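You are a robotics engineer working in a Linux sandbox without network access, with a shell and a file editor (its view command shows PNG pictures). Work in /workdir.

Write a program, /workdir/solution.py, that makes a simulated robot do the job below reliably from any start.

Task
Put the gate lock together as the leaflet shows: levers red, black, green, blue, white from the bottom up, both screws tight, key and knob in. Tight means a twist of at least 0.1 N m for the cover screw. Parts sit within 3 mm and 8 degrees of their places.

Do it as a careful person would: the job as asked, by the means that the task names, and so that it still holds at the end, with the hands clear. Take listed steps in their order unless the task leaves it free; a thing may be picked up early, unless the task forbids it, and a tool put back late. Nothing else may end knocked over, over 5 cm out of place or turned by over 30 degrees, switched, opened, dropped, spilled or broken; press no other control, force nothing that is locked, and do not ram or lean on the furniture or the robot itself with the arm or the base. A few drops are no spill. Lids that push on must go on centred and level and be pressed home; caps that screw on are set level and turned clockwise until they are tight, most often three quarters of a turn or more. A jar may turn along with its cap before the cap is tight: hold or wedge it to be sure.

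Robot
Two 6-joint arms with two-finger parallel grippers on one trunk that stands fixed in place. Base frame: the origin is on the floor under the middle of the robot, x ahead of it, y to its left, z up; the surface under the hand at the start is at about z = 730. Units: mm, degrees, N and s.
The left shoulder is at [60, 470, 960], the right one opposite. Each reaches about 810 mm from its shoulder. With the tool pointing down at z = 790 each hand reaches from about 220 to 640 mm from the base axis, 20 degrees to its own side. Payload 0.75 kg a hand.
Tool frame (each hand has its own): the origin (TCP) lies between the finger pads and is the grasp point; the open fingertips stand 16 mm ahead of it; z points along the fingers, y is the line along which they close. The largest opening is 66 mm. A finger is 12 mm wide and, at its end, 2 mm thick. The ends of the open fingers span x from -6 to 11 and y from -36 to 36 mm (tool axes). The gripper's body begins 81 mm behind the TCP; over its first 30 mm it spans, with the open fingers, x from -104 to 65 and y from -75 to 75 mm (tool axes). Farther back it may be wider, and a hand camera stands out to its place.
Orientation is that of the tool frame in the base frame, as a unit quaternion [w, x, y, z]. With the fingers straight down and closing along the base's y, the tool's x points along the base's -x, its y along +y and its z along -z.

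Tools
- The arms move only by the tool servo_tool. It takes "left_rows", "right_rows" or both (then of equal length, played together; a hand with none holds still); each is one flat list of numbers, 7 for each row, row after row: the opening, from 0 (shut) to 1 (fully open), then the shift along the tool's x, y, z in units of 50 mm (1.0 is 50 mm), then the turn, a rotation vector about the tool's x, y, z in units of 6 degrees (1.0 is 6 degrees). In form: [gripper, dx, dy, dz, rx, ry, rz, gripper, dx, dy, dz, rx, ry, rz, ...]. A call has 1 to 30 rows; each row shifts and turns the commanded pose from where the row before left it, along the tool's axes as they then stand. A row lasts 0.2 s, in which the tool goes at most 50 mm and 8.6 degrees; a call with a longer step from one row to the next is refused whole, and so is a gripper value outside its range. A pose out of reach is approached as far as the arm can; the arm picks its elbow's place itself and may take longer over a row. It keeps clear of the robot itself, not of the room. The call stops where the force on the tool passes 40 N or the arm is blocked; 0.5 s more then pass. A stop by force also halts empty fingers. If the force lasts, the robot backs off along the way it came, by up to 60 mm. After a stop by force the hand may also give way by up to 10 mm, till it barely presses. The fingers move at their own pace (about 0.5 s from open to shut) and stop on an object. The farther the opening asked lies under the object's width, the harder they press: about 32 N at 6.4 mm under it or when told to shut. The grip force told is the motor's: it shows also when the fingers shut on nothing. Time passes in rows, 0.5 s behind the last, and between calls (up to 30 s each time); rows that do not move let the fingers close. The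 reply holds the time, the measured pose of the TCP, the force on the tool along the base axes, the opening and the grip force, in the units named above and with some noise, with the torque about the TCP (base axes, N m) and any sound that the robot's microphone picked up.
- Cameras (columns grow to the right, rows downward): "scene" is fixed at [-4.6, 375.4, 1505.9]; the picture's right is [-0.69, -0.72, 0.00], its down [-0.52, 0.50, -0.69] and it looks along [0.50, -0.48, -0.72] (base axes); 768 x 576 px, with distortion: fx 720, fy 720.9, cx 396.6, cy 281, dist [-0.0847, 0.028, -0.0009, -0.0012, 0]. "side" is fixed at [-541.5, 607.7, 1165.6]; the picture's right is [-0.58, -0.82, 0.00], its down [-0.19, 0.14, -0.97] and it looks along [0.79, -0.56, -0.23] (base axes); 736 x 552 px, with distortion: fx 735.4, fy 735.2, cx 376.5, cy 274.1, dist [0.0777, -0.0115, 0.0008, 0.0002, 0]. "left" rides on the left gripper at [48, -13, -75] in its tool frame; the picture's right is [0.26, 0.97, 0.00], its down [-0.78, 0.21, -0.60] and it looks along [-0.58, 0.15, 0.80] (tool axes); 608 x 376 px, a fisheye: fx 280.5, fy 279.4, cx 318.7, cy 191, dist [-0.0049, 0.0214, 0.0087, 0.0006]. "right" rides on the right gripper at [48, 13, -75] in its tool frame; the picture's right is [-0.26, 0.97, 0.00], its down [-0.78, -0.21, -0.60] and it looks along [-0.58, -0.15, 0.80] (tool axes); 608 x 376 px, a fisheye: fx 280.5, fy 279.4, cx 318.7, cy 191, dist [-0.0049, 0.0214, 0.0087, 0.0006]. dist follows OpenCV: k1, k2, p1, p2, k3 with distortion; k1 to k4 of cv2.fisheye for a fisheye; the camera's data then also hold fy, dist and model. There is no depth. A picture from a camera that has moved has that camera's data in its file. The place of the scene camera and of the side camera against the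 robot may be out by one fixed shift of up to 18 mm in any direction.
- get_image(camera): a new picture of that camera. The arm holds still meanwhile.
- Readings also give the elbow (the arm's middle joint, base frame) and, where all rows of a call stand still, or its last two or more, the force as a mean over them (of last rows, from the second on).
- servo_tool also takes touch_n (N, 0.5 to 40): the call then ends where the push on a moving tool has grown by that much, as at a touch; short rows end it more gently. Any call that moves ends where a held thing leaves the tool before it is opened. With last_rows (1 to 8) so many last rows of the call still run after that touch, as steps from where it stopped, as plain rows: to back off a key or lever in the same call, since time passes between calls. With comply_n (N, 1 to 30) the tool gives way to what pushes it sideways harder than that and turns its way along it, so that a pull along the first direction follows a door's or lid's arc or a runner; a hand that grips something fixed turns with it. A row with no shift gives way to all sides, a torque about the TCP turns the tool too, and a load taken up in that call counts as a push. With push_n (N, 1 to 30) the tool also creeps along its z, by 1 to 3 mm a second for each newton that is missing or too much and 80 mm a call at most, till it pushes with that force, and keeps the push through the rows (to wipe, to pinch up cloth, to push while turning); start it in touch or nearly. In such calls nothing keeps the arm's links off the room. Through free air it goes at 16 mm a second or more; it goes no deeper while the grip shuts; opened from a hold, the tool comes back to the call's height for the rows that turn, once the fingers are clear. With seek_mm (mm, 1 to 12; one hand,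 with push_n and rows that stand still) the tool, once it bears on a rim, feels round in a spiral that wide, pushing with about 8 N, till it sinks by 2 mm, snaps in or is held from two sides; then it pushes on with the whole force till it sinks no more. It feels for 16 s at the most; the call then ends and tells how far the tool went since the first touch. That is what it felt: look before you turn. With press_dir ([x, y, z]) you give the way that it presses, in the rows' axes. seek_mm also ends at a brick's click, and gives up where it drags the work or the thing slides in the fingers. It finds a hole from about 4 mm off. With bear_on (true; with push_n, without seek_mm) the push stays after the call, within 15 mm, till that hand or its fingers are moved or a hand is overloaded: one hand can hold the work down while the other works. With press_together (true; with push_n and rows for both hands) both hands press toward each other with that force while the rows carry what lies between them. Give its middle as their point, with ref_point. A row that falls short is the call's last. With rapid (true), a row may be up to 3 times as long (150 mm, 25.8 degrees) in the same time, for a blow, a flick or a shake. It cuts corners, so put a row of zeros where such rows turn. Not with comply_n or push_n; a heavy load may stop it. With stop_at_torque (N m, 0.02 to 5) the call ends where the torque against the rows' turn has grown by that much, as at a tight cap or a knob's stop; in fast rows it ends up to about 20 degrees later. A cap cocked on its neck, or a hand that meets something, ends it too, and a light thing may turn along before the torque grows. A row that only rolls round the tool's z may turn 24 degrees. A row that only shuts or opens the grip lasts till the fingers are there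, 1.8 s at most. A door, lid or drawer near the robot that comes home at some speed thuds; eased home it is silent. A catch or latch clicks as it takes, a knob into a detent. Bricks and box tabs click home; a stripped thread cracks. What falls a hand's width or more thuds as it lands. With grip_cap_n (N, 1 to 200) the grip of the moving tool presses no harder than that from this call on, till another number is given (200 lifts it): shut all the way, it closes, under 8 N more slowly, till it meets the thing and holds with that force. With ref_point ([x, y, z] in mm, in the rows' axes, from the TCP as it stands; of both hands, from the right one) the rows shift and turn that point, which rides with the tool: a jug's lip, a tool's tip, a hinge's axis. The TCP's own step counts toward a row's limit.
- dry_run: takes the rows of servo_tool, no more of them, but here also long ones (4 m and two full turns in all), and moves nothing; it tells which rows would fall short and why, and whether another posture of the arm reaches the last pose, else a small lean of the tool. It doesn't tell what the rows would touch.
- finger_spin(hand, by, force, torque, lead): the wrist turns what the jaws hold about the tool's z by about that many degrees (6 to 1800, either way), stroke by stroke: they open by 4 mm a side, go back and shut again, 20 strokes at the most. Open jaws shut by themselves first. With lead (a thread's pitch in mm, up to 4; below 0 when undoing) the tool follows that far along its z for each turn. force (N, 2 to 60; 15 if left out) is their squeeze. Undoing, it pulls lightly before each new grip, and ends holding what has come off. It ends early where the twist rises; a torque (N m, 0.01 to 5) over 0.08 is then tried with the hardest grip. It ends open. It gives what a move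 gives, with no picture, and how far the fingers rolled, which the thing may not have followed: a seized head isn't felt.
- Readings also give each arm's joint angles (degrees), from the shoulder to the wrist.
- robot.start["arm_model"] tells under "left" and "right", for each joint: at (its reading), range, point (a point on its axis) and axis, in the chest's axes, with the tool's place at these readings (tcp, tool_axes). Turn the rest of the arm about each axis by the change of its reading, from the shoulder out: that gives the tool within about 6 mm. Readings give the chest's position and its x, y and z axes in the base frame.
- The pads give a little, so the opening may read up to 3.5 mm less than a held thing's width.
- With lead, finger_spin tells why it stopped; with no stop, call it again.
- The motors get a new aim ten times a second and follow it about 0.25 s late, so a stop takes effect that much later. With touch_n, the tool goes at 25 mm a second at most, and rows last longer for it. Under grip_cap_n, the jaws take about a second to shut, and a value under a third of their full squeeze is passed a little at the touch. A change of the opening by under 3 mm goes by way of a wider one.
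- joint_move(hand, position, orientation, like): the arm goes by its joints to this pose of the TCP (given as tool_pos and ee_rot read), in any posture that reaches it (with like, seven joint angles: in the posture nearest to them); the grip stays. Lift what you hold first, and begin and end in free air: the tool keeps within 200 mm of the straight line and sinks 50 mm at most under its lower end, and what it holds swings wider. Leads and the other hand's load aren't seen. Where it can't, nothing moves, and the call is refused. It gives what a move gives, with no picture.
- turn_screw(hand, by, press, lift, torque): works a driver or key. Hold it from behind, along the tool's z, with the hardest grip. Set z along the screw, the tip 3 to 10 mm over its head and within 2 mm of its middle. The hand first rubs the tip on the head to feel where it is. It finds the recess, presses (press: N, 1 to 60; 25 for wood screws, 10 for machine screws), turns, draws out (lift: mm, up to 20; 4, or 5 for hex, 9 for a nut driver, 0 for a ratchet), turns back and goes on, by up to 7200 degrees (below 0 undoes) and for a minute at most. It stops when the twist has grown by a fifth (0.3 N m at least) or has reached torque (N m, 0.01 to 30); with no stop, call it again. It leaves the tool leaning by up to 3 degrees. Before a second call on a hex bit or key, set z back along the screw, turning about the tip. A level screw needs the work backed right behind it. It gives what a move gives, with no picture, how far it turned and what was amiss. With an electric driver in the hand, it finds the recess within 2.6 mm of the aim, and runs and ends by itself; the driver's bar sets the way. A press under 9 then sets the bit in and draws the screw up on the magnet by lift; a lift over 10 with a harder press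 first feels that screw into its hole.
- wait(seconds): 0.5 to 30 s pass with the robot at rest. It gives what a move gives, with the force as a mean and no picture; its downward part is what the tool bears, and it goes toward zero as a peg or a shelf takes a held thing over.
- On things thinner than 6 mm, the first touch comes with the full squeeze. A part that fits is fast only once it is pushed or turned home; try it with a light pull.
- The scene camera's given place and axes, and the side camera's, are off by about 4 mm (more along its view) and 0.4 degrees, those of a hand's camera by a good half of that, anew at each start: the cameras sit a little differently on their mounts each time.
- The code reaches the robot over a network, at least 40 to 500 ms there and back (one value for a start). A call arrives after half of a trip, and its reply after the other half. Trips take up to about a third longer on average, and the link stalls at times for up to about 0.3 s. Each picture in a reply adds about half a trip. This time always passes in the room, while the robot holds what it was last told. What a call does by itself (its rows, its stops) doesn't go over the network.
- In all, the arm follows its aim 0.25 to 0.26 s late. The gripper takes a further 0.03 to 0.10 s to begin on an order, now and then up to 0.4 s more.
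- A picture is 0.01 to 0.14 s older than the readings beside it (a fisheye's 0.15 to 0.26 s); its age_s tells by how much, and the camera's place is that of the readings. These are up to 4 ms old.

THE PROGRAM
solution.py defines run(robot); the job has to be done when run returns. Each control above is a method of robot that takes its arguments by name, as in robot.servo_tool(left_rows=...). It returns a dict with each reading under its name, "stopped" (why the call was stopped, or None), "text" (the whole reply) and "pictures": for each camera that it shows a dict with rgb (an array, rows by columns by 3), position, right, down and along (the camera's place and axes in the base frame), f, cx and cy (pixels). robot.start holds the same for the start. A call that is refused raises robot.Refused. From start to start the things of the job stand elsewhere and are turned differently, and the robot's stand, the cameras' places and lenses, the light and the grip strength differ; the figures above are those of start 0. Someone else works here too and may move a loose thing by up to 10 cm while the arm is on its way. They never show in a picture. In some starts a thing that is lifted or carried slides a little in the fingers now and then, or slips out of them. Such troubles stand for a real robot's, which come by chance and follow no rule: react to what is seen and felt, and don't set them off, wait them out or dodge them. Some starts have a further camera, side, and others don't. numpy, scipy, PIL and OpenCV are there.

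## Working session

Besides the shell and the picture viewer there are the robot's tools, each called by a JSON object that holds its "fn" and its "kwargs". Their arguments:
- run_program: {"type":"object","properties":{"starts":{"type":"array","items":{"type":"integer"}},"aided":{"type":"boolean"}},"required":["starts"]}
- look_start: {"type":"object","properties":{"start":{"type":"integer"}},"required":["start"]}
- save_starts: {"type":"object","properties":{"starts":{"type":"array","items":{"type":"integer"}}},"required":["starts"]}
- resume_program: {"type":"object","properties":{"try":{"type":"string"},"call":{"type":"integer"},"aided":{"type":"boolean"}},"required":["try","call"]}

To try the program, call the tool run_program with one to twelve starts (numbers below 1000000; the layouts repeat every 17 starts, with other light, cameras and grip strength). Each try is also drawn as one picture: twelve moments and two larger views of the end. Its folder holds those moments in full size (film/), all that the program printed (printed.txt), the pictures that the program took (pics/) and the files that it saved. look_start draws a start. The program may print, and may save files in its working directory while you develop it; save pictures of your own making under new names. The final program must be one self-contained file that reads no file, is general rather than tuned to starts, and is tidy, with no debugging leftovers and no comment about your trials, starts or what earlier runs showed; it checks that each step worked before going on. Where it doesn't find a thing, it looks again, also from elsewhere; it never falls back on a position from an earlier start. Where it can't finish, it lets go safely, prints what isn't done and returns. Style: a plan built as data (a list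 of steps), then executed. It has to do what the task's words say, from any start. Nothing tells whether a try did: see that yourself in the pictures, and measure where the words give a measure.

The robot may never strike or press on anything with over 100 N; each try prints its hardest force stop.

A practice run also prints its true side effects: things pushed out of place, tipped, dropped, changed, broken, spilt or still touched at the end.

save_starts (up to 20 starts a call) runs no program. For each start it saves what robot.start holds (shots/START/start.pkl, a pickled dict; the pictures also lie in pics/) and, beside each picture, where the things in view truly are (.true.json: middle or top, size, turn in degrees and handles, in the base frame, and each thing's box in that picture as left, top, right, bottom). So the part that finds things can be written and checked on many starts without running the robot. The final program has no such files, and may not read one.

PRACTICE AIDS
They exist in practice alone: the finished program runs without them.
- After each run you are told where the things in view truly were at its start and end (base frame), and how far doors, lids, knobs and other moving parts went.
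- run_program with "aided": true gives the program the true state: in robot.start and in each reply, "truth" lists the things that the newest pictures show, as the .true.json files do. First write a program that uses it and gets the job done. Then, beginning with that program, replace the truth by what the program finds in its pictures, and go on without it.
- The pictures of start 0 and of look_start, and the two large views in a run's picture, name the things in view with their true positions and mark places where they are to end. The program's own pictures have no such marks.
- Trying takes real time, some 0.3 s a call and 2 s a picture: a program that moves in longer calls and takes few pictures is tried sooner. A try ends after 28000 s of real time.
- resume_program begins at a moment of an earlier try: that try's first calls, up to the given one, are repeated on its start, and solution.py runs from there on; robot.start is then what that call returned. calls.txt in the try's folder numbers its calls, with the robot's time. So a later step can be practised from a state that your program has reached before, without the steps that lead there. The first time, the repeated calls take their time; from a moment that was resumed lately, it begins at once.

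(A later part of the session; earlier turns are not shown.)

```bash
cd /workdir; ls; wc -l src/*; cat src/10_geometry.py src/50_arm.py
```

```text
build.py
dev
m1.png
m2.png
pics
runs
shots
solution.py
src
start0
  153 src/10_geometry.py
  131 src/20_shapes.py
   97 src/25_models.py
  197 src/30_vision.py
  227 src/50_arm.py
   74 src/55_calibration.py
  117 src/60_parts.py
  173 src/65_finding.py
  156 src/70_scene.py
  170 src/75_routes.py
  227 src/80_skills.py
  263 src/90_plan.py
 1985 total
"""Put the gate lock together with two arms, guided by the hand cameras.

Every thing is a small solid model that is found by its colours and then fitted to the edges in a
picture. The same fits calibrate the arms. Poses are 4x4 matrices, in mm and degrees.
"""
import functools
import itertools
import math
from dataclasses import dataclass, field

import cv2
import numpy as np
from scipy.spatial.transform import Rotation

TABLE = 730.0


# ---------------------------------------------------------------- geometry

def frame(rotation=None, position=(0, 0, 0)):
    pose = np.eye(4)
    pose[:3, 3] = position
    if rotation is not None:
        pose[:3, :3] = rotation
    return pose


def shift(x=0, y=0, z=0):
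    return frame(None, (x, y, z))


def turn(axis, degrees):
    i, j = {"x": (1, 2), "y": (2, 0), "z": (0, 1)}[axis]
    c, s = math.cos(math.radians(degrees)), math.sin(math.radians(degrees))
    pose = np.eye(4)
    pose[i, i], pose[i, j], pose[j, i], pose[j, j] = c, -s, s, c
    return pose


def inv(pose):
    return frame(pose[:3, :3].T, -pose[:3, :3].T @ pose[:3, 3])


def apply(pose, points):
    return np.asarray(points, float) @ pose[:3, :3].T + pose[:3, 3]


def twist(x):
    """The pose for a shift and a rotation vector."""
    return frame(cv2.Rodrigues(np.radians(x[3:]))[0], x[:3])


def untwist(pose):
    return np.r_[pose[:3, 3], np.degrees(Rotation.from_matrix(pose[:3, :3]).as_rotvec())]


def adjoint(pose):
    """Carries small twists from the pose's own axes into those that it is given in."""
    rotation = pose[:3, :3]
    matrix = np.zeros((6, 6))
    matrix[:3, :3] = matrix[3:, 3:] = rotation
    matrix[:3, 3:] = np.radians(np.cross(pose[:3, 3], rotation.T).T)
    return matrix


def unit(vectors):
    return vectors / (np.linalg.norm(vectors, axis=-1, keepdims=True) + 1e-12)


def angle(a, b):
    return math.degrees(math.acos(np.clip(a @ b, -1, 1)))


def heading(pose):
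    return math.degrees(math.atan2(pose[1, 0], pose[0, 0]))


def level(pose, height):
    return shift(*pose[:2, 3], height) @ turn("z", heading(pose))


def raised(pose, by):
    return shift(z=by) @ pose


def swung(pose, point, degrees):
    """Turned about the upright axis through a point."""
    return shift(*point) @ turn("z", degrees) @ shift(*-point) @ pose


def rescale(value, low, high):
    """0 at low, 1 at high, clipped."""
    return np.clip((value - low) / (high - low), 0, 1)


UP = np.array([0.0, 0.0, 1.0])
DOWN = turn("y", 180)


# ---------------------------------------------------------------- kinematics

SHOULDERS = {"left": (60, 470, 960), "right": (60, -470, 960)}
UPPER_ARM, FOREARM, HAND, ELBOW_OFFSET = 305.9, 300.0, 199.8, 11.3
JOINT_LOW = np.array([-170, -100, 24, -115, 10, -170])
JOINT_HIGH = np.array([170, 70, 140, 115, 121, 170])
JOINT_AXES = (2, 1, 1, 2, 1, 2)
JOINT_SIGNS = {"left": (-1, 1, 1, -1, 1, -1), "right": (1, 1, 1, 1, 1, 1)}


def joint_frames(hand, q):
    """The frames of the six joints, then that of the tool."""
    links = (turn("z", q[0]), turn("y", q[1] + ELBOW_OFFSET),
             shift(z=UPPER_ARM) @ turn("y", q[2] - ELBOW_OFFSET), turn("z", q[3]),
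             shift(z=FOREARM) @ turn("y", q[4]), turn("z", q[5]), shift(z=HAND))
    return list(itertools.accumulate(links, np.matmul, initial=shift(*SHOULDERS[hand])))[1:]


def forward(hand, q):
    return joint_frames(hand, q)[-1]


def wrist_reach(hand, pose):
    """The wrist's place as seen from the shoulder."""
    return pose[:3, 3] - HAND * pose[:3, 2] - SHOULDERS[hand]


def bearing(hand, point):
    x, y, _ = point - SHOULDERS[hand]
    return math.degrees(math.atan2(y, x))


def reach(hand, point):
    return np.linalg.norm((point - SHOULDERS[hand])[:2])


def inverse(hand, pose):
    """Joint angles, elbow up; the arm is stretched toward a pose that lies too far."""
    wrist = wrist_reach(hand, pose)
    d = np.clip(np.linalg.norm(wrist), 50, UPPER_ARM + FOREARM - 0.01)
    base = math.degrees(math.atan2(wrist[1], wrist[0]))
    lean = angle(unit(wrist), UP)
    upper = lean - math.degrees(math.acos((UPPER_ARM**2 + d * d - FOREARM**2) / (2 * UPPER_ARM * d)))
    lower = lean + math.degrees(math.acos((FOREARM**2 + d * d - UPPER_ARM**2) / (2 * FOREARM * d)))
    m = (turn("z", base) @ turn("y", lower))[:3, :3].T @ pose[:3, :3]
    return np.array([base, upper - ELBOW_OFFSET, lower - upper + ELBOW_OFFSET,
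                     math.degrees(math.atan2(m[1, 2], m[0, 2])), angle(m[:, 2], UP),
                     math.degrees(math.atan2(m[2, 1], -m[2, 0]))])


def joint_margin(hand, pose):
    """How many degrees the nearest joint limit is off; below zero where the pose is out of reach."""
    q = inverse(hand, pose)
    return min(np.min(q - JOINT_LOW), np.min(JOINT_HIGH - q))


# ---------------------------------------------------------------- the arms

OPENING = 66.0
LIFTING_LIMIT = 1.58        # under a greater load the shoulder can hold and lower, but not lift
STILL = np.array([0.04, 0.03, 0.06, 0.06, 0.03, 0.1])      # smaller turns of the joints aren't attempted
# Unknown errors of an arm: joint zeros, give under load, the hand's seat and the shoulder's place.
ERROR_SIGMA = np.r_[1.5, 1.5, 1.5, 3, 3, 3, 0.01, 0.6, 0.6, 1, 1, 0.01, 0.4, 0.4, 0.4, 0.2, 0.2, 0.2, 2, 2, 3]


NO_PAYLOAD = 0.0, (0, 0, 0)


def joint_twists(hand, q, payload=NO_PAYLOAD):
    """The twist that a degree of each joint gives (6 x 6, base axes), and the load that each bears.

    The payload is a mass in kg and its place in the tool's axes.
    """
    frames = joint_frames(hand, q)
    axes = np.array([f[:3, k] for f, k in zip(frames, JOINT_AXES)])
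    places = np.array([f[:3, 3] for f in frames[:6]])
    masses = ((1, 0.35, places[2]), (3, 0.35, places[4]), (5, 0.8, apply(frames[6], (0, 0, -120))),
              (5, payload[0], apply(frames[6], payload[1])))
    levers = sum(mass * (np.arange(6) <= last)[:, None] * (place - places) for last, mass, place in masses)
    load = (levers[:, 0] * axes[:, 1] - levers[:, 1] * axes[:, 0]) / 600
    return np.r_[np.radians(np.cross(places, axes)).T, axes.T], load


class Lag:
    """A Kalman filter for how far the soft joints trail their aim.

    Its state: each joint's friction and sag, and the twist by which the robot's own aim lies off ours.
    """
    FRICTION = np.array([0.17, 0.21, 0.16, 0.1, 0.19, 0.09])
    LOADED_FRICTION = np.array([0.0, 0.57, 0.48, 0.4, 0.45, 0.0])
    SAG = np.array([0.0, 1.2, 0.75, 1.0, 1.0, 0.0])
    JITTER = np.repeat([0.5, 0.1], 3)

    def __init__(self, hand):
        self.hand, self.payload = hand, NO_PAYLOAD
        self.state = np.r_[np.ones(6), -self.SAG, np.zeros(6)]
        self.covariance = np.diag(np.repeat([0.15, 0.15, 0], 6) ** 2)

    def terms(self, q, direction):
        twists, load = joint_twists(self.hand, q, self.payload)
        friction = direction * (self.FRICTION + self.LOADED_FRICTION * np.abs(load))
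        steady = np.linalg.solve(twists.T @ twists + 1e-3 * np.eye(6), twists.T)
        return np.c_[np.diag(friction), np.diag(load), steady]

    def predict(self, q, direction):
        return self.terms(q, direction) @ self.state

    def lose_aim(self, q):
        """The robot's aim is only known to within the joints' friction."""
        spread = joint_twists(self.hand, q)[0] * (0.15, 0.4, 0.3, 0.1, 0.15, 0.1)
        self.covariance[12:], self.covariance[:, 12:] = 0, 0
        self.covariance[12:, 12:] = spread @ spread.T

    def wander(self, pose, sigma):
        spread = adjoint(pose) * sigma
        self.covariance[12:, 12:] += spread @ spread.T

    def learn(self, q, direction, lag):
        """From the joints that were meant to move. Returns the twist by which our aim is to be set right."""
        terms, lag = self.terms(q, direction)[direction != 0], lag[direction != 0]
        jitter = terms[:, 12:] @ adjoint(forward(self.hand, q)) * self.JITTER
        spread = self.covariance @ terms.T
        gain = spread @ np.linalg.inv(terms @ spread + jitter @ jitter.T + 0.03**2 * np.eye(len(terms)))
        self.state += gain @ np.clip(lag - terms @ self.state, -3, 3)
        self.covariance -= gain @ spread.T
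        offset, self.state[12:] = self.state[12:].copy(), 0
        return twist(-offset)


class Arm:
    """One arm. Joint angles are as the readings tell them; poses are true ones, after calibration."""

    def __init__(self, robot, hand):
        self.robot, self.hand = robot, hand
        self.errors = np.zeros(len(ERROR_SIGMA))
        self.read(robot.start)
        self.given_mount = inv(forward(hand, self.q)) @ self.camera_pose(robot.start["pictures"][hand])
        self.mount = self.given_mount
        self.opening, self.held, self.held_width, self.as_gripped = OPENING, None, 0, None
        self.table_colour = None
        self.lag = Lag(hand)
        self.guess_aim()
        self.first_picture = Picture(self, robot.start["pictures"][hand])

    @staticmethod
    def camera_pose(data):
        axes = Rotation.from_matrix(np.array([data["right"], data["down"], data["along"]]).T)
        return frame(axes.as_matrix(), data["position"])

    def read(self, reply):
        """The joint readings are coarse; the tool's position refines them."""
        q = np.delete(reply[self.hand + "_joint angles"], 2) * JOINT_SIGNS[self.hand]
        pose = forward(self.hand, q)
        slopes = (adjoint(shift(*-pose[:3, 3])) @ joint_twists(self.hand, q)[0])[:3]
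        misfit = np.array(reply[self.hand + "_tool_pos"]) - pose[:3, 3]
        self.q = q + slopes.T @ np.linalg.solve(slopes @ slopes.T + 2 * np.eye(3), misfit)
        self.width = reply[self.hand + "_width"]
        self.force = np.array(reply[self.hand + "_force"])
        self.twist = -np.dot(reply[self.hand + "_wrist_torque"], pose[:3, 2])
        self.reply = reply

    def look(self):
        data = self.robot.get_image(camera=self.hand)["pictures"][self.hand]
        self.q = inverse(self.hand, self.camera_pose(data) @ inv(self.given_mount))
        return Picture(self, data)

    def true_pose(self, q):
        e = self.errors
        bent = q + e[:6] + e[6:12] * joint_twists(self.hand, q)[1]
        return shift(*e[18:]) @ forward(self.hand, bent) @ twist(e[12:18])

    def error_twists(self, q):
        """The twist of the tool that each of the errors gives, in base axes."""
        twists, load = joint_twists(self.hand, q)
        return np.c_[twists, twists * load, adjoint(self.true_pose(q)), np.eye(6)[:, :3]]

    @property
    def pose(self):
        return self.true_pose(self.q)

    def joints(self, pose):
        e = self.errors
        bent = inverse(self.hand, shift(*-e[18:]) @ pose @ inv(twist(e[12:18])))
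        return bent - e[:6] - e[6:12] * joint_twists(self.hand, bent - e[:6])[1]

    def load(self, pose, payload):
        return joint_twists(self.hand, self.joints(pose), payload)[1][1]

    def offset_to(self, pose):
        return pose[:3, 3] - self.pose[:3, 3]

    def aim_for(self, q):
        return q + self.lag.predict(q, self.direction)

    def guess_aim(self):
        """At the start and after a stop the arm has sunk from its aim until friction holds it."""
        self.direction = np.array([0, 0.9, 0.6, 0, 0, 0])
        self.lag.lose_aim(self.q)
        self.aim = self.aim_for(self.q)

    def row_count(self, start, goal, pace=49):
        step = untwist(inv(forward(self.hand, start)) @ forward(self.hand, goal))
        return step, max(1, math.ceil(max(np.linalg.norm(step[:3]) / pace, np.linalg.norm(step[3:]) / 8.5)))

    def rows_to(self, aim):
        step, count = self.row_count(self.aim, aim)
        if count > 1:
            return [row for part in np.linspace(self.aim, aim, count + 1)[1:] for row in self.rows_to(part)]
        self.aim = aim
        self.lag.wander(forward(self.hand, aim), np.repeat([math.hypot(0.27, np.linalg.norm(step[:3]) / 90), 0.04], 3))
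        return [np.r_[step[:3] / 50, step[3:] / 6]]

    def play(self, rows, **options):
        """Returns why the robot stopped, or None."""
        for k in range(0, len(rows), 30):
            flat = [float(value) for row in rows[k:k + 30] for value in (self.opening / OPENING, *row)]
            self.read(self.robot.servo_tool(**{self.hand + "_rows": flat}, **options))
            if self.reply["stopped"]:
                self.guess_aim()
                return self.reply["stopped"]
        return "the arm didn't follow" if np.abs(self.aim - self.q).max() > 12 else None

    def send(self, aims, rest=0, **options):
        return self.play([row for aim in aims for row in self.rows_to(aim)] + [np.zeros(6)] * rest, **options)

    def roll(self, degrees, pace=24, **options):
        """Turn only the last joint."""
        count = math.ceil(abs(degrees) / pace)
        self.aim = self.aim + np.eye(6)[5] * degrees
        self.lag.wander(self.pose, np.repeat([0.27, 0.04], 3) * math.sqrt(count))
        return self.play([np.eye(6)[5] * degrees / count / 6] * count, **options)

    def follow(self, path, pace=45, rest=0, free=True):
        """Go through joint angles at pace mm a row, taking up each joint's friction where it turns back.

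        A move through free air also teaches how the joints lag.
        """
        q, aims, run = self.q, [], np.zeros(6)
        for goal in path:
            change = goal - q
            self.direction = np.sign(change) * (np.abs(change) > STILL)
            run = np.where(run * change > 0, run, 0) + change
            count = self.row_count(q, goal, pace)[1]
            aims += list(np.linspace(self.aim_for(q), self.aim_for(goal), count + 1)[1:])
            q = goal
        stopped = self.send(aims, rest)
        miss = np.linalg.norm((forward(self.hand, q) - forward(self.hand, self.q))[:3, 3])
        if not stopped and (free or miss < 1.8):
            stuck = (run + self.q - q) * self.direction < 0.03
            correction = self.lag.learn(self.q, self.direction, self.aim - self.q + 0.08 * stuck * self.direction)
            self.aim = inverse(self.hand, correction @ forward(self.hand, self.aim))
        return stopped

    def line(self, *poses, **options):
        """Move along straight lines through the poses."""
        path, here = [], self.pose
        for pose in poses:
            step = untwist(inv(here) @ pose)
            count = max(1, math.ceil(np.linalg.norm(step[:3]) / 44))
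            path += [self.joints(here @ twist(step * k / count)) for k in range(1, count + 1)]
            here = pose
        return self.follow(path, **options)

    def seek(self, force, width):
        """Push straight down and feel for a hole."""
        start, lower = forward(self.hand, self.q), self.joints(raised(self.pose, -10))
        down = unit(forward(self.hand, lower)[:3, 3] - start[:3, 3])
        stopped = self.send([], 3, push_n=force, press_dir=(down @ start[:3, :3]).tolist(), seek_mm=width)
        if not stopped:
            self.direction = np.sign(lower - self.q)
            self.aim = self.aim_for(self.q)
            self.lag.wander(shift(*start[:3, 3]), (3, 3, 6, 0.1, 0.1, 0.1))
        return stopped

    def hold(self, thing, width=0):
        self.held, self.held_width, self.as_gripped = thing, width, thing and thing.local
        self.lag.payload = NO_PAYLOAD if thing is None else thing.payload(thing.local)

    def grip(self, opening):
        self.opening = float(np.clip(opening, 0, OPENING))
        return self.send([], rest=1)
```

```bash
cd /workdir; cat src/80_skills.py src/90_plan.py
```

```text
# ---------------------------------------------------------------- skills

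SHOVE = 14         # aiming so far below what holds it up, the hand pushes with a few newtons
PARKING = {"left": shift(330, 440, 930) @ DOWN, "right": shift(330, -500, 930) @ DOWN}
# Places (x, y), headings and leans from which the hands' cameras cover the table.
OVERVIEWS = {
    "left": [(400, 100, 0, 15), (450, 160, 30, 15), (550, 220, 30, 0), (350, 330, 0, 15)],
    "right": [(300, -20, 0, 15), (500, -200, 0, 15), (500, -260, 60, 15), (500, -440, 60, 15), (300, -560, 90, 15)]}


class Hands:
    """Looking, picking and placing, each checked."""

    def __init__(self, robot):
        self.robot = robot
        self.arms = {hand: Arm(robot, hand) for hand in SHOULDERS}
        self.scene = Scene(list(self.arms.values()))
        self.planner = Planner(self.scene)

    @staticmethod
    def check(stopped):
        if stopped:
            raise Setback(stopped)

    def park(self, arm):
        if np.linalg.norm(arm.offset_to(PARKING[arm.hand])) > 60:
            self.check(arm.follow(self.planner.route(arm, PARKING[arm.hand])))

    def travel(self, arm, goal):
        for other in self.scene.arms:
            if other is not arm:
                self.park(other)
        self.check(arm.follow(self.planner.route(arm, goal), rest=1))

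    def approach(self, arm, goal, heights):
        """Come down through free air in steps, each making up for what the one before left."""
        for height in heights:
            self.check(arm.line(raised(goal, height)))

    def lower(self, arm, goal, first=10, firm=0):
        """Feel down to the goal in steps; the soft arm gives way to what it meets.

        Returns how far above the goal the hand was held up. It may aim below the goal by firm.
        """
        left, step = -arm.offset_to(goal)[2], first
        while left > 1:
            height = left - step if left - step > 2 else max(left - step, -firm * (step == SHOVE))
            self.check(arm.line(raised(goal, height), pace=7, free=False))
            before, left = left, -arm.offset_to(goal)[2]
            if step == SHOVE and before - left < 1.5:
                break
            step = SHOVE if left > max(height, 0) + 2 or height <= 0 else 11
        return left

    def lift(self, arm, height):
        goal = raised(arm.pose, height)
        self.check(arm.line(raised(arm.pose, 4), goal, pace=20, rest=1, free=arm.held is None))
        if arm.offset_to(goal)[2] > 6:
            self.check(arm.line(goal, pace=20, rest=1))

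    # Looking

    def view(self, arm, pose):
        if arm.held is None:
            arm.opening = OPENING
        self.travel(arm, pose)
        return arm.look()

    def overview(self, arm):
        return [self.view(arm, shift(x, y, 960) @ turn("z", yaw) @ turn("y", lean) @ DOWN)
                for x, y, yaw, lean in OVERVIEWS[arm.hand]]

    def views_of(self, point):
        """Pictures of a place, taken one by one by the nearest free hand."""
        arm = min(self.scene.arms, key=lambda arm: (arm.held is not None, reach(arm.hand, point)))
        return (self.view(arm, pose) for pose in self.planner.viewpoints(arm, point))

    def locate(self, name):
        """A thing, looked for if need be: around where it was, then all over the table, then again from elsewhere."""
        thing, pictures = self.scene.things[name], []
        if thing.pose is not None:
            return thing
        if thing.stand:
            thing.stand.lose()
            self.locate(thing.stand.name)
        if thing.last_seen is not None:
            pictures += self.views_of(thing.last_seen)
            if pictures and self.scene.find(thing, pictures, lambda pose: thing.distance(
                    pose, shift(*thing.last_seen - thing.shape.middle)) < 150):
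                return thing
        pictures += [picture for arm in self.scene.arms if arm.held is None for picture in self.overview(arm)]
        if self.scene.find(thing, pictures):
            return thing
        for x, y in itertools.product((340, 600), (250, -50, -350)):
            pictures = pictures[-12:] + list(self.views_of(np.array([x, y, TABLE])))
            if self.scene.find(thing, pictures):
                return thing
        raise Setback(f"the {name} is nowhere to be seen")

    def expect(self, thing, picture, *slack):
        if not self.scene.see(thing, picture, *slack):
            thing.lose()
            raise Setback(f"the {thing.name} isn't where it was")

    def look_at_held(self, arm):
        picture = arm.look()
        if not self.scene.see_held(arm.held, picture):
            raise Setback(f"the {arm.held.name} doesn't show between the fingers")
        return picture

    # Picking and placing

    def reach_for(self, thing, move):
        """Bring the open fingers around a part."""
        arm, grasp = move.arm, move.grasp
        thing.put(move.start, thing.holder)
        arm.opening = min(grasp.width + (RELEASE if thing.holder else 10), OPENING)
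        self.travel(arm, raised(thing.pose @ grasp.pose, HOVER))
        picture = arm.look()
        self.expect(thing, picture, np.hypot((3, 3, 0.5, 0.5, 0.5, 3), np.divide(thing.wobble, 2)))
        goal = thing.pose @ grasp.pose
        if thing.nearly_round:
            self.scene.see_turn(thing, picture)
            move.grasp = Grasp(inv(thing.pose) @ goal, grasp.width, 0)
        self.approach(arm, goal, (20, 8))
        for _ in range(2):
            self.check(arm.line(goal, free=False))
            if arm.offset_to(goal)[2] > -1.5:
                return
        if arm.offset_to(goal)[2] < -2.5:
            self.lift(arm, HOVER)
            raise Setback(f"something holds the fingers off the {thing.name}")

    def take_hold(self, thing, move):
        self.reach_for(thing, move)
        arm, grasp = move.arm, move.grasp
        arm.grip(0)
        if not grips(arm, grasp.width):
            arm.grip(grasp.width + RELEASE)
            self.lift(arm, HOVER)
            raise Setback(f"the fingers missed the {thing.name}")
        thing.holder, thing.local = arm, squared_up(inv(arm.pose) @ thing.pose, grasp)
        thing.landmark = None
        arm.hold(thing, grasp.width)

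    def drag(self, arm, step):
        """Slide what the hand holds over the table."""
        goal = shift(*step) @ arm.pose
        self.check(arm.line(goal, pace=5, rest=1, free=False))

    def pick(self, thing, move):
        """A part that is too heavy to lift so far out is first drawn nearer."""
        arm = move.arm
        self.take_hold(thing, move)
        if arm.load(arm.pose, arm.lag.payload) > LIFTING_LIMIT:
            self.drag(arm, self.planner.slide(thing, lambda step: 500 * max(
                LIFTING_LIMIT - 0.03, arm.load(shift(*step) @ arm.pose, arm.lag.payload)), 100))
        self.lift(arm, 45)
        picture = self.look_at_held(arm)
        if thing.nearly_round:
            self.scene.see_turn(thing, picture)

    def let_go(self, arm, pose, holder=None):
        arm.grip(arm.held_width + RELEASE)
        arm.held.put(pose, holder)
        arm.hold(None)
        self.lift(arm, HOVER)

    def put_down(self, thing, move):
        """Set a part on the table, to take it up anew."""
        arm = move.arm
        self.travel(arm, raised(move.goal @ inv(thing.local), 25))
        self.look_at_held(arm)
        goal = move.goal @ inv(thing.local)
        self.approach(arm, goal, [10])
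        if self.lower(arm, goal, firm=4) > 4:
            raise Setback(f"something lies where the {thing.name} was to be set down")
        self.let_go(arm, level(thing.pose, TABLE))
        thing.home = thing.pose

    def fetch(self, name, goal):
        """Get a part into a hand that can bring it to the goal, by way of the table if need be."""
        for _ in range(6):
            thing = self.locate(name)
            move = self.planner.next_move(thing, goal)
            if move is None:
                self.make_room(thing)
            elif thing.holder is not move.arm:
                self.pick(thing, move)
            elif move.final:
                return move
            else:
                self.put_down(thing, move)
        raise Setback(f"no grasp brings the {name} to its place")

    def make_room(self, thing):
        other = None if isinstance(thing.holder, Arm) else self.planner.blocker(thing)
        move = other and self.planner.move_aside(other, thing.pose)
        if not move:
            if not isinstance(thing.holder, Arm):
                thing.lose()
            raise Setback(f"the hands can't get at the {thing.name} or its place")
        self.pick(other, move)
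        self.put_down(other, move)

    def recover(self):
        """After a setback: note a part that has slipped out, and come clear of the work."""
        for arm in self.scene.arms:
            if arm.held is not None and not grips(arm, arm.held_width):
                arm.held.lose()
                arm.hold(None)
            if arm.held is None and arm.opening < arm.width:
                arm.grip(arm.width + RELEASE)
            if arm.pose[2, 3] < TABLE + 110:
                arm.line(raised(arm.pose, HOVER), pace=20, rest=1)


def grips(arm, width):
    return max(width - 4.5, 1.5) < arm.width < width + 2


def squared_up(local, grasp):
    """A part's pose in the hand once the closing fingers have centred it."""
    x, _, z, _, swing, _ = untwist(inv(FINGERTIP) @ local @ grasp.pose @ FINGERTIP)
    return FINGERTIP @ twist(np.array([x, 0, z, 0, swing, 0])) @ inv(grasp.pose @ FINGERTIP)


# ---------------------------------------------------------------- the steps

@dataclass
class Survey:
    """Look over the table, calibrate the cameras and the arms, and find the things."""

    def __str__(self):
        return "find the parts"

    def run(self, hands):
        pictures = [arm.first_picture for arm in hands.scene.arms]
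        for arm in hands.scene.arms:
            pictures += hands.overview(arm)
            own = [picture for picture in pictures if picture.arm is arm]
            seat_camera(arm, own)
            for picture in own:
                picture.update()
            arm.table_colour = table_colour(own)
        hands.scene.find_all(pictures)


@dataclass
class Insert:
    """Set a part into its seat, given in the axes of the case or the cover."""
    part: str
    base: str
    seat: np.ndarray
    entry: float                # how far above the seat it first meets what guides it
    drop: float = 0.0           # how far above the seat it is let go
    seek: float = 0.0           # how widely it may feel for its hole
    exact: float = 0.0          # where nothing guides it along x: how far off it may be let go
    square: float = 0.0         # how far above the seat it meets a square hole

    def __str__(self):
        return f"put the {self.part} in"

    def run(self, hands):
        base, thing = hands.locate(self.base), hands.scene.things[self.part]
        move = hands.fetch(self.part, raised(base.pose @ self.seat, self.drop))
        arm, seat = move.arm, inv(base.pose) @ raised(move.goal, -self.drop)

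        def seated():
            return base.pose @ seat @ inv(thing.local)

        self.arrive(hands, arm, base, seated)
        for _ in range(4):
            self.line_up(hands, arm, base, seated)
            if self.push_home(hands, arm, seated):
                break
            hands.lift(arm, self.entry + 17 + arm.offset_to(seated())[2])
        else:
            raise Setback(f"the {self.part} won't go in")
        self.adjust(hands, arm, base, seated)
        hands.let_go(arm, base.pose @ seat, base)
        self.confirm(hands, arm, base, thing, seat)

    def aim(self, hands, arm, base):
        hands.expect(base, hands.look_at_held(arm))

    def arrive(self, hands, arm, base, seated):
        hands.travel(arm, raised(seated(), self.entry + 24))
        self.aim(hands, arm, base)

    def line_up(self, hands, arm, base, seated):
        hands.approach(arm, seated(), [self.entry + 12])
        self.aim(hands, arm, base)
        for height in (7, 4.5, 3, 2):
            hands.approach(arm, seated(), [self.entry + height])
            if height < 7 and np.linalg.norm(arm.offset_to(seated())[:2]) < 0.7:
                break

    def push_home(self, hands, arm, seated):
        goal, firm = raised(seated(), self.drop), 2 if self.drop > 2 else 8
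        left = hands.lower(arm, goal, 8, firm)
        if left > self.square + 3 and self.seek:
            hands.check(arm.seek(4, self.seek))
            left = hands.lower(arm, raised(arm.pose, arm.offset_to(goal)[2]), 8, firm)
        start, axis = arm.pose, arm.held.pose[:3, 3]
        for degrees in (6, -6, 12, -12, 18, -18, 24, -24, 30, -30, 36, -36, 42, -42) if self.square else ():
            if abs(left - self.square) > 3:
                break
            hands.check(arm.line(swung(raised(start, 2), axis, degrees), free=False))
            left = hands.lower(arm, raised(arm.pose, arm.offset_to(goal)[2]), 8, firm)
        return left <= 2

    def adjust(self, hands, arm, base, seated):
        for _ in range(5 if self.exact else 0):
            self.aim(hands, arm, base)
            if abs(arm.offset_to(seated()) @ base.pose[:3, 0]) < self.exact:
                return
            hands.lift(arm, 11)
            hands.approach(arm, seated(), (7, 3.5))
            hands.lower(arm, seated(), firm=8)

    def confirm(self, hands, arm, base, thing, seat):
        picture = arm.look()
        hands.expect(base, picture)
        if not hands.scene.see_seated(thing, picture):
            thing.lose()
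            raise Setback(f"the {self.part} doesn't show in its place")


@dataclass
class Close(Insert):
    """Set the cover on. It hides the case, which is therefore measured from beside it."""

    def aim(self, hands, arm, base):
        hands.scene.see(base, hands.look_at_held(arm), (0.7, 0.7, 0.1, 0.1, 0.1, 0.2))

    def arrive(self, hands, arm, base, seated):
        hands.travel(arm, hands.planner.peek(arm, raised(seated(), self.entry + 30), base))
        hands.expect(base, hands.look_at_held(arm))
        hands.travel(arm, raised(seated(), self.entry + 24))

    def confirm(self, hands, arm, case, cover, seat):
        """From now on the cover is what is seen of the lock."""
        hands.expect(cover, arm.look(), (1, 1, 1, 1, 1, 1))
        cover.put(cover.pose)
        case.holder, case.local, case.landmark = cover, inv(seat), None
        cover.rests, cover.wobble, cover.home = (seat,), 0, cover.pose
        cover.landmark = Landmark(level(cover.pose, TABLE + seat[2, 3]))


@dataclass
class DrawNear:
    """Slide the case a little toward a shoulder, so that a hand can stand upright over each screw."""
    holes: tuple
    limit: float = 44

    def __str__(self):
        return "draw the case nearer"

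    def run(self, hands):
        case, cover = hands.locate("case"), hands.locate("cover")
        carrier = min(SHOULDERS, key=lambda hand: reach(hand, cover.pose[:3, 3]))

        def cost(step):
            holes = apply(case.pose, [(x, y, 0) for x, y in self.holes]) + step
            farthest = max(min(reach(hand, hole) for hand in SHOULDERS) for hole in holes)
            return max(farthest, 605) + 0.3 * max(reach(carrier, apply(case.pose, (-18, 32, 0)) + step), 550)

        step = hands.planner.slide(case, cost, self.limit)
        if cost(np.zeros(3)) - cost(step) < 8:
            return
        pull = unit(step) @ case.pose[:3, :3]
        moves = [Move(arm, grasp, case.pose, None, cost - 0.5 * unit(grasp.pose[:2, 3]) @ pull[:2] * 60, True)
                 for (arm, grasp), (cost, _) in hands.planner.holds(case, case.pose).items()]
        if moves:
            move = min(moves, key=lambda move: move.cost)
            hands.take_hold(case, move)
            hands.drag(move.arm, step)
            hands.let_go(move.arm, level(case.pose, TABLE))
            hands.expect(case, move.arm.look(), (4, 4, 0.3, 0.3, 0.3, 6))
            case.landmark = Landmark(level(case.pose, TABLE))


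@dataclass
class Tighten:
    """Turn a screw down with the fingers: by long rolls of the wrist, then by short strokes till it is tight."""
    part: str
    SEATED, PITCH, OPEN, ROLL, SWING = -16.9, 1.0, 21, 150, 45

    def __str__(self):
        return f"tighten the {self.part}"

    def run(self, hands):
        cover, screw = hands.locate("cover"), hands.scene.things[self.part]

        def head():
            return apply(cover.pose, (*screw.local[:2, 3], 4))

        arm, stance = hands.planner.stance(head(), [0])
        arm.opening = self.OPEN
        hands.travel(arm, raised(shift(*head()) @ stance @ shift(z=-16), 34))
        hands.expect(cover, arm.look())
        heights = (22, 14, 8, 5, 2, 0)
        while screw.local[2, 3] - self.SEATED > 1.9:
            hands.check(arm.roll(-self.ROLL - arm.q[5]))
            self.pinch(hands, arm, shift(*head()) @ stance @ shift(z=-16) @ turn("z", -self.ROLL), heights)
            hands.check(arm.roll(2 * self.ROLL))
            screw.local = raised(screw.local, -self.PITCH * self.ROLL / 180)
            self.release(hands, arm)
            heights = (5, 2, 0)
        hands.lift(arm, 25)
        hands.check(arm.roll(-arm.q[5]))
        arm, stance = hands.planner.stance(head(), [-self.SWING, self.SWING])
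        peaks = 0
        for stroke in range(24):
            start = shift(*head()) @ turn("z", self.SWING) @ stance @ inv(FINGERTIP)
            if stroke % 4 == 0:
                hands.travel(arm, raised(start, 24))
                hands.expect(cover, arm.look())
                start = shift(*head()) @ turn("z", self.SWING) @ stance @ inv(FINGERTIP)
            self.pinch(hands, arm, start, (14, 9, 5, 2, 0))
            peaks += max(self.stroke(hands, arm)) > 0.1
            self.release(hands, arm)
            if peaks == 4:
                screw.local[2, 3] = self.SEATED
                return hands.lift(arm, 25)
        raise Setback(f"the {self.part} doesn't come tight")

    def stroke(self, hands, arm):
        """Turn the hand about the upright axis through its fingertips. Returns the twists on the way."""
        start, twists = arm.pose, []
        for degrees in range(15, 2 * self.SWING + 1, 15):
            hands.check(arm.line(swung(start, (start @ FINGERTIP)[:3, 3], -degrees), rest=2, free=False))
            twists.append(arm.twist)
        return twists

    def pinch(self, hands, arm, pose, heights):
        hands.approach(arm, pose, heights)
        arm.grip(0)
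        if not grips(arm, 11):
            raise Setback(f"the fingers missed the {self.part}")

    def release(self, hands, arm):
        arm.grip(self.OPEN)
        hands.check(arm.line(raised(arm.pose, 8)))


# ---------------------------------------------------------------- the plan

SCREW_HOLES = {"first screw": (-68, 43), "second screw": (66, -43)}

PLAN = [
    Survey(),
    Insert("bolt", "case", shift(30.2, -2, 4), 33, exact=0.7),
    Insert("ring", "case", shift(2, -36, 4), 23, drop=5, seek=3),
    *(Insert(colour + " lever", "case", shift(-40, -2, 7.5 + k * LEVER_THICKNESS) @ turn("z", 1),
             29.5 - k * LEVER_THICKNESS, drop=1) for k, colour in enumerate(LEVERS)),
    Insert("latch", "case", shift(28.8, 44.8, 4), 25, drop=9),
    Insert("follower", "case", shift(-18, 32, 4), 11, seek=3),
    DrawNear(tuple(SCREW_HOLES.values())),
    Close("cover", "case", shift(0, 0, 29.4), 8, seek=3),
    *(step for name, hole in SCREW_HOLES.items()
      for step in (Insert(name, "cover", shift(*hole, -10.4), 13, seek=3), Tighten(name))),
    Insert("key", "cover", shift(2, -36, -16), 19, seek=3),
    Insert("knob", "cover", shift(-18, 32, -18), 31, seek=3, square=17),
]
ATTEMPTS = 5


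def carry_out(step, hands):
    for _ in range(ATTEMPTS):
        try:
            step.run(hands)
            return True
        except (Setback, hands.robot.Refused) as setback:
            print(f"{step}: {setback}")
            hands.recover()
    return False


def run(robot):
    hands = Hands(robot)
    for number, step in enumerate(PLAN):
        if not carry_out(step, hands):
            print("Not done:", "; ".join(map(str, PLAN[number:])))
            break
    for arm in hands.scene.arms:
        hands.park(arm)
```

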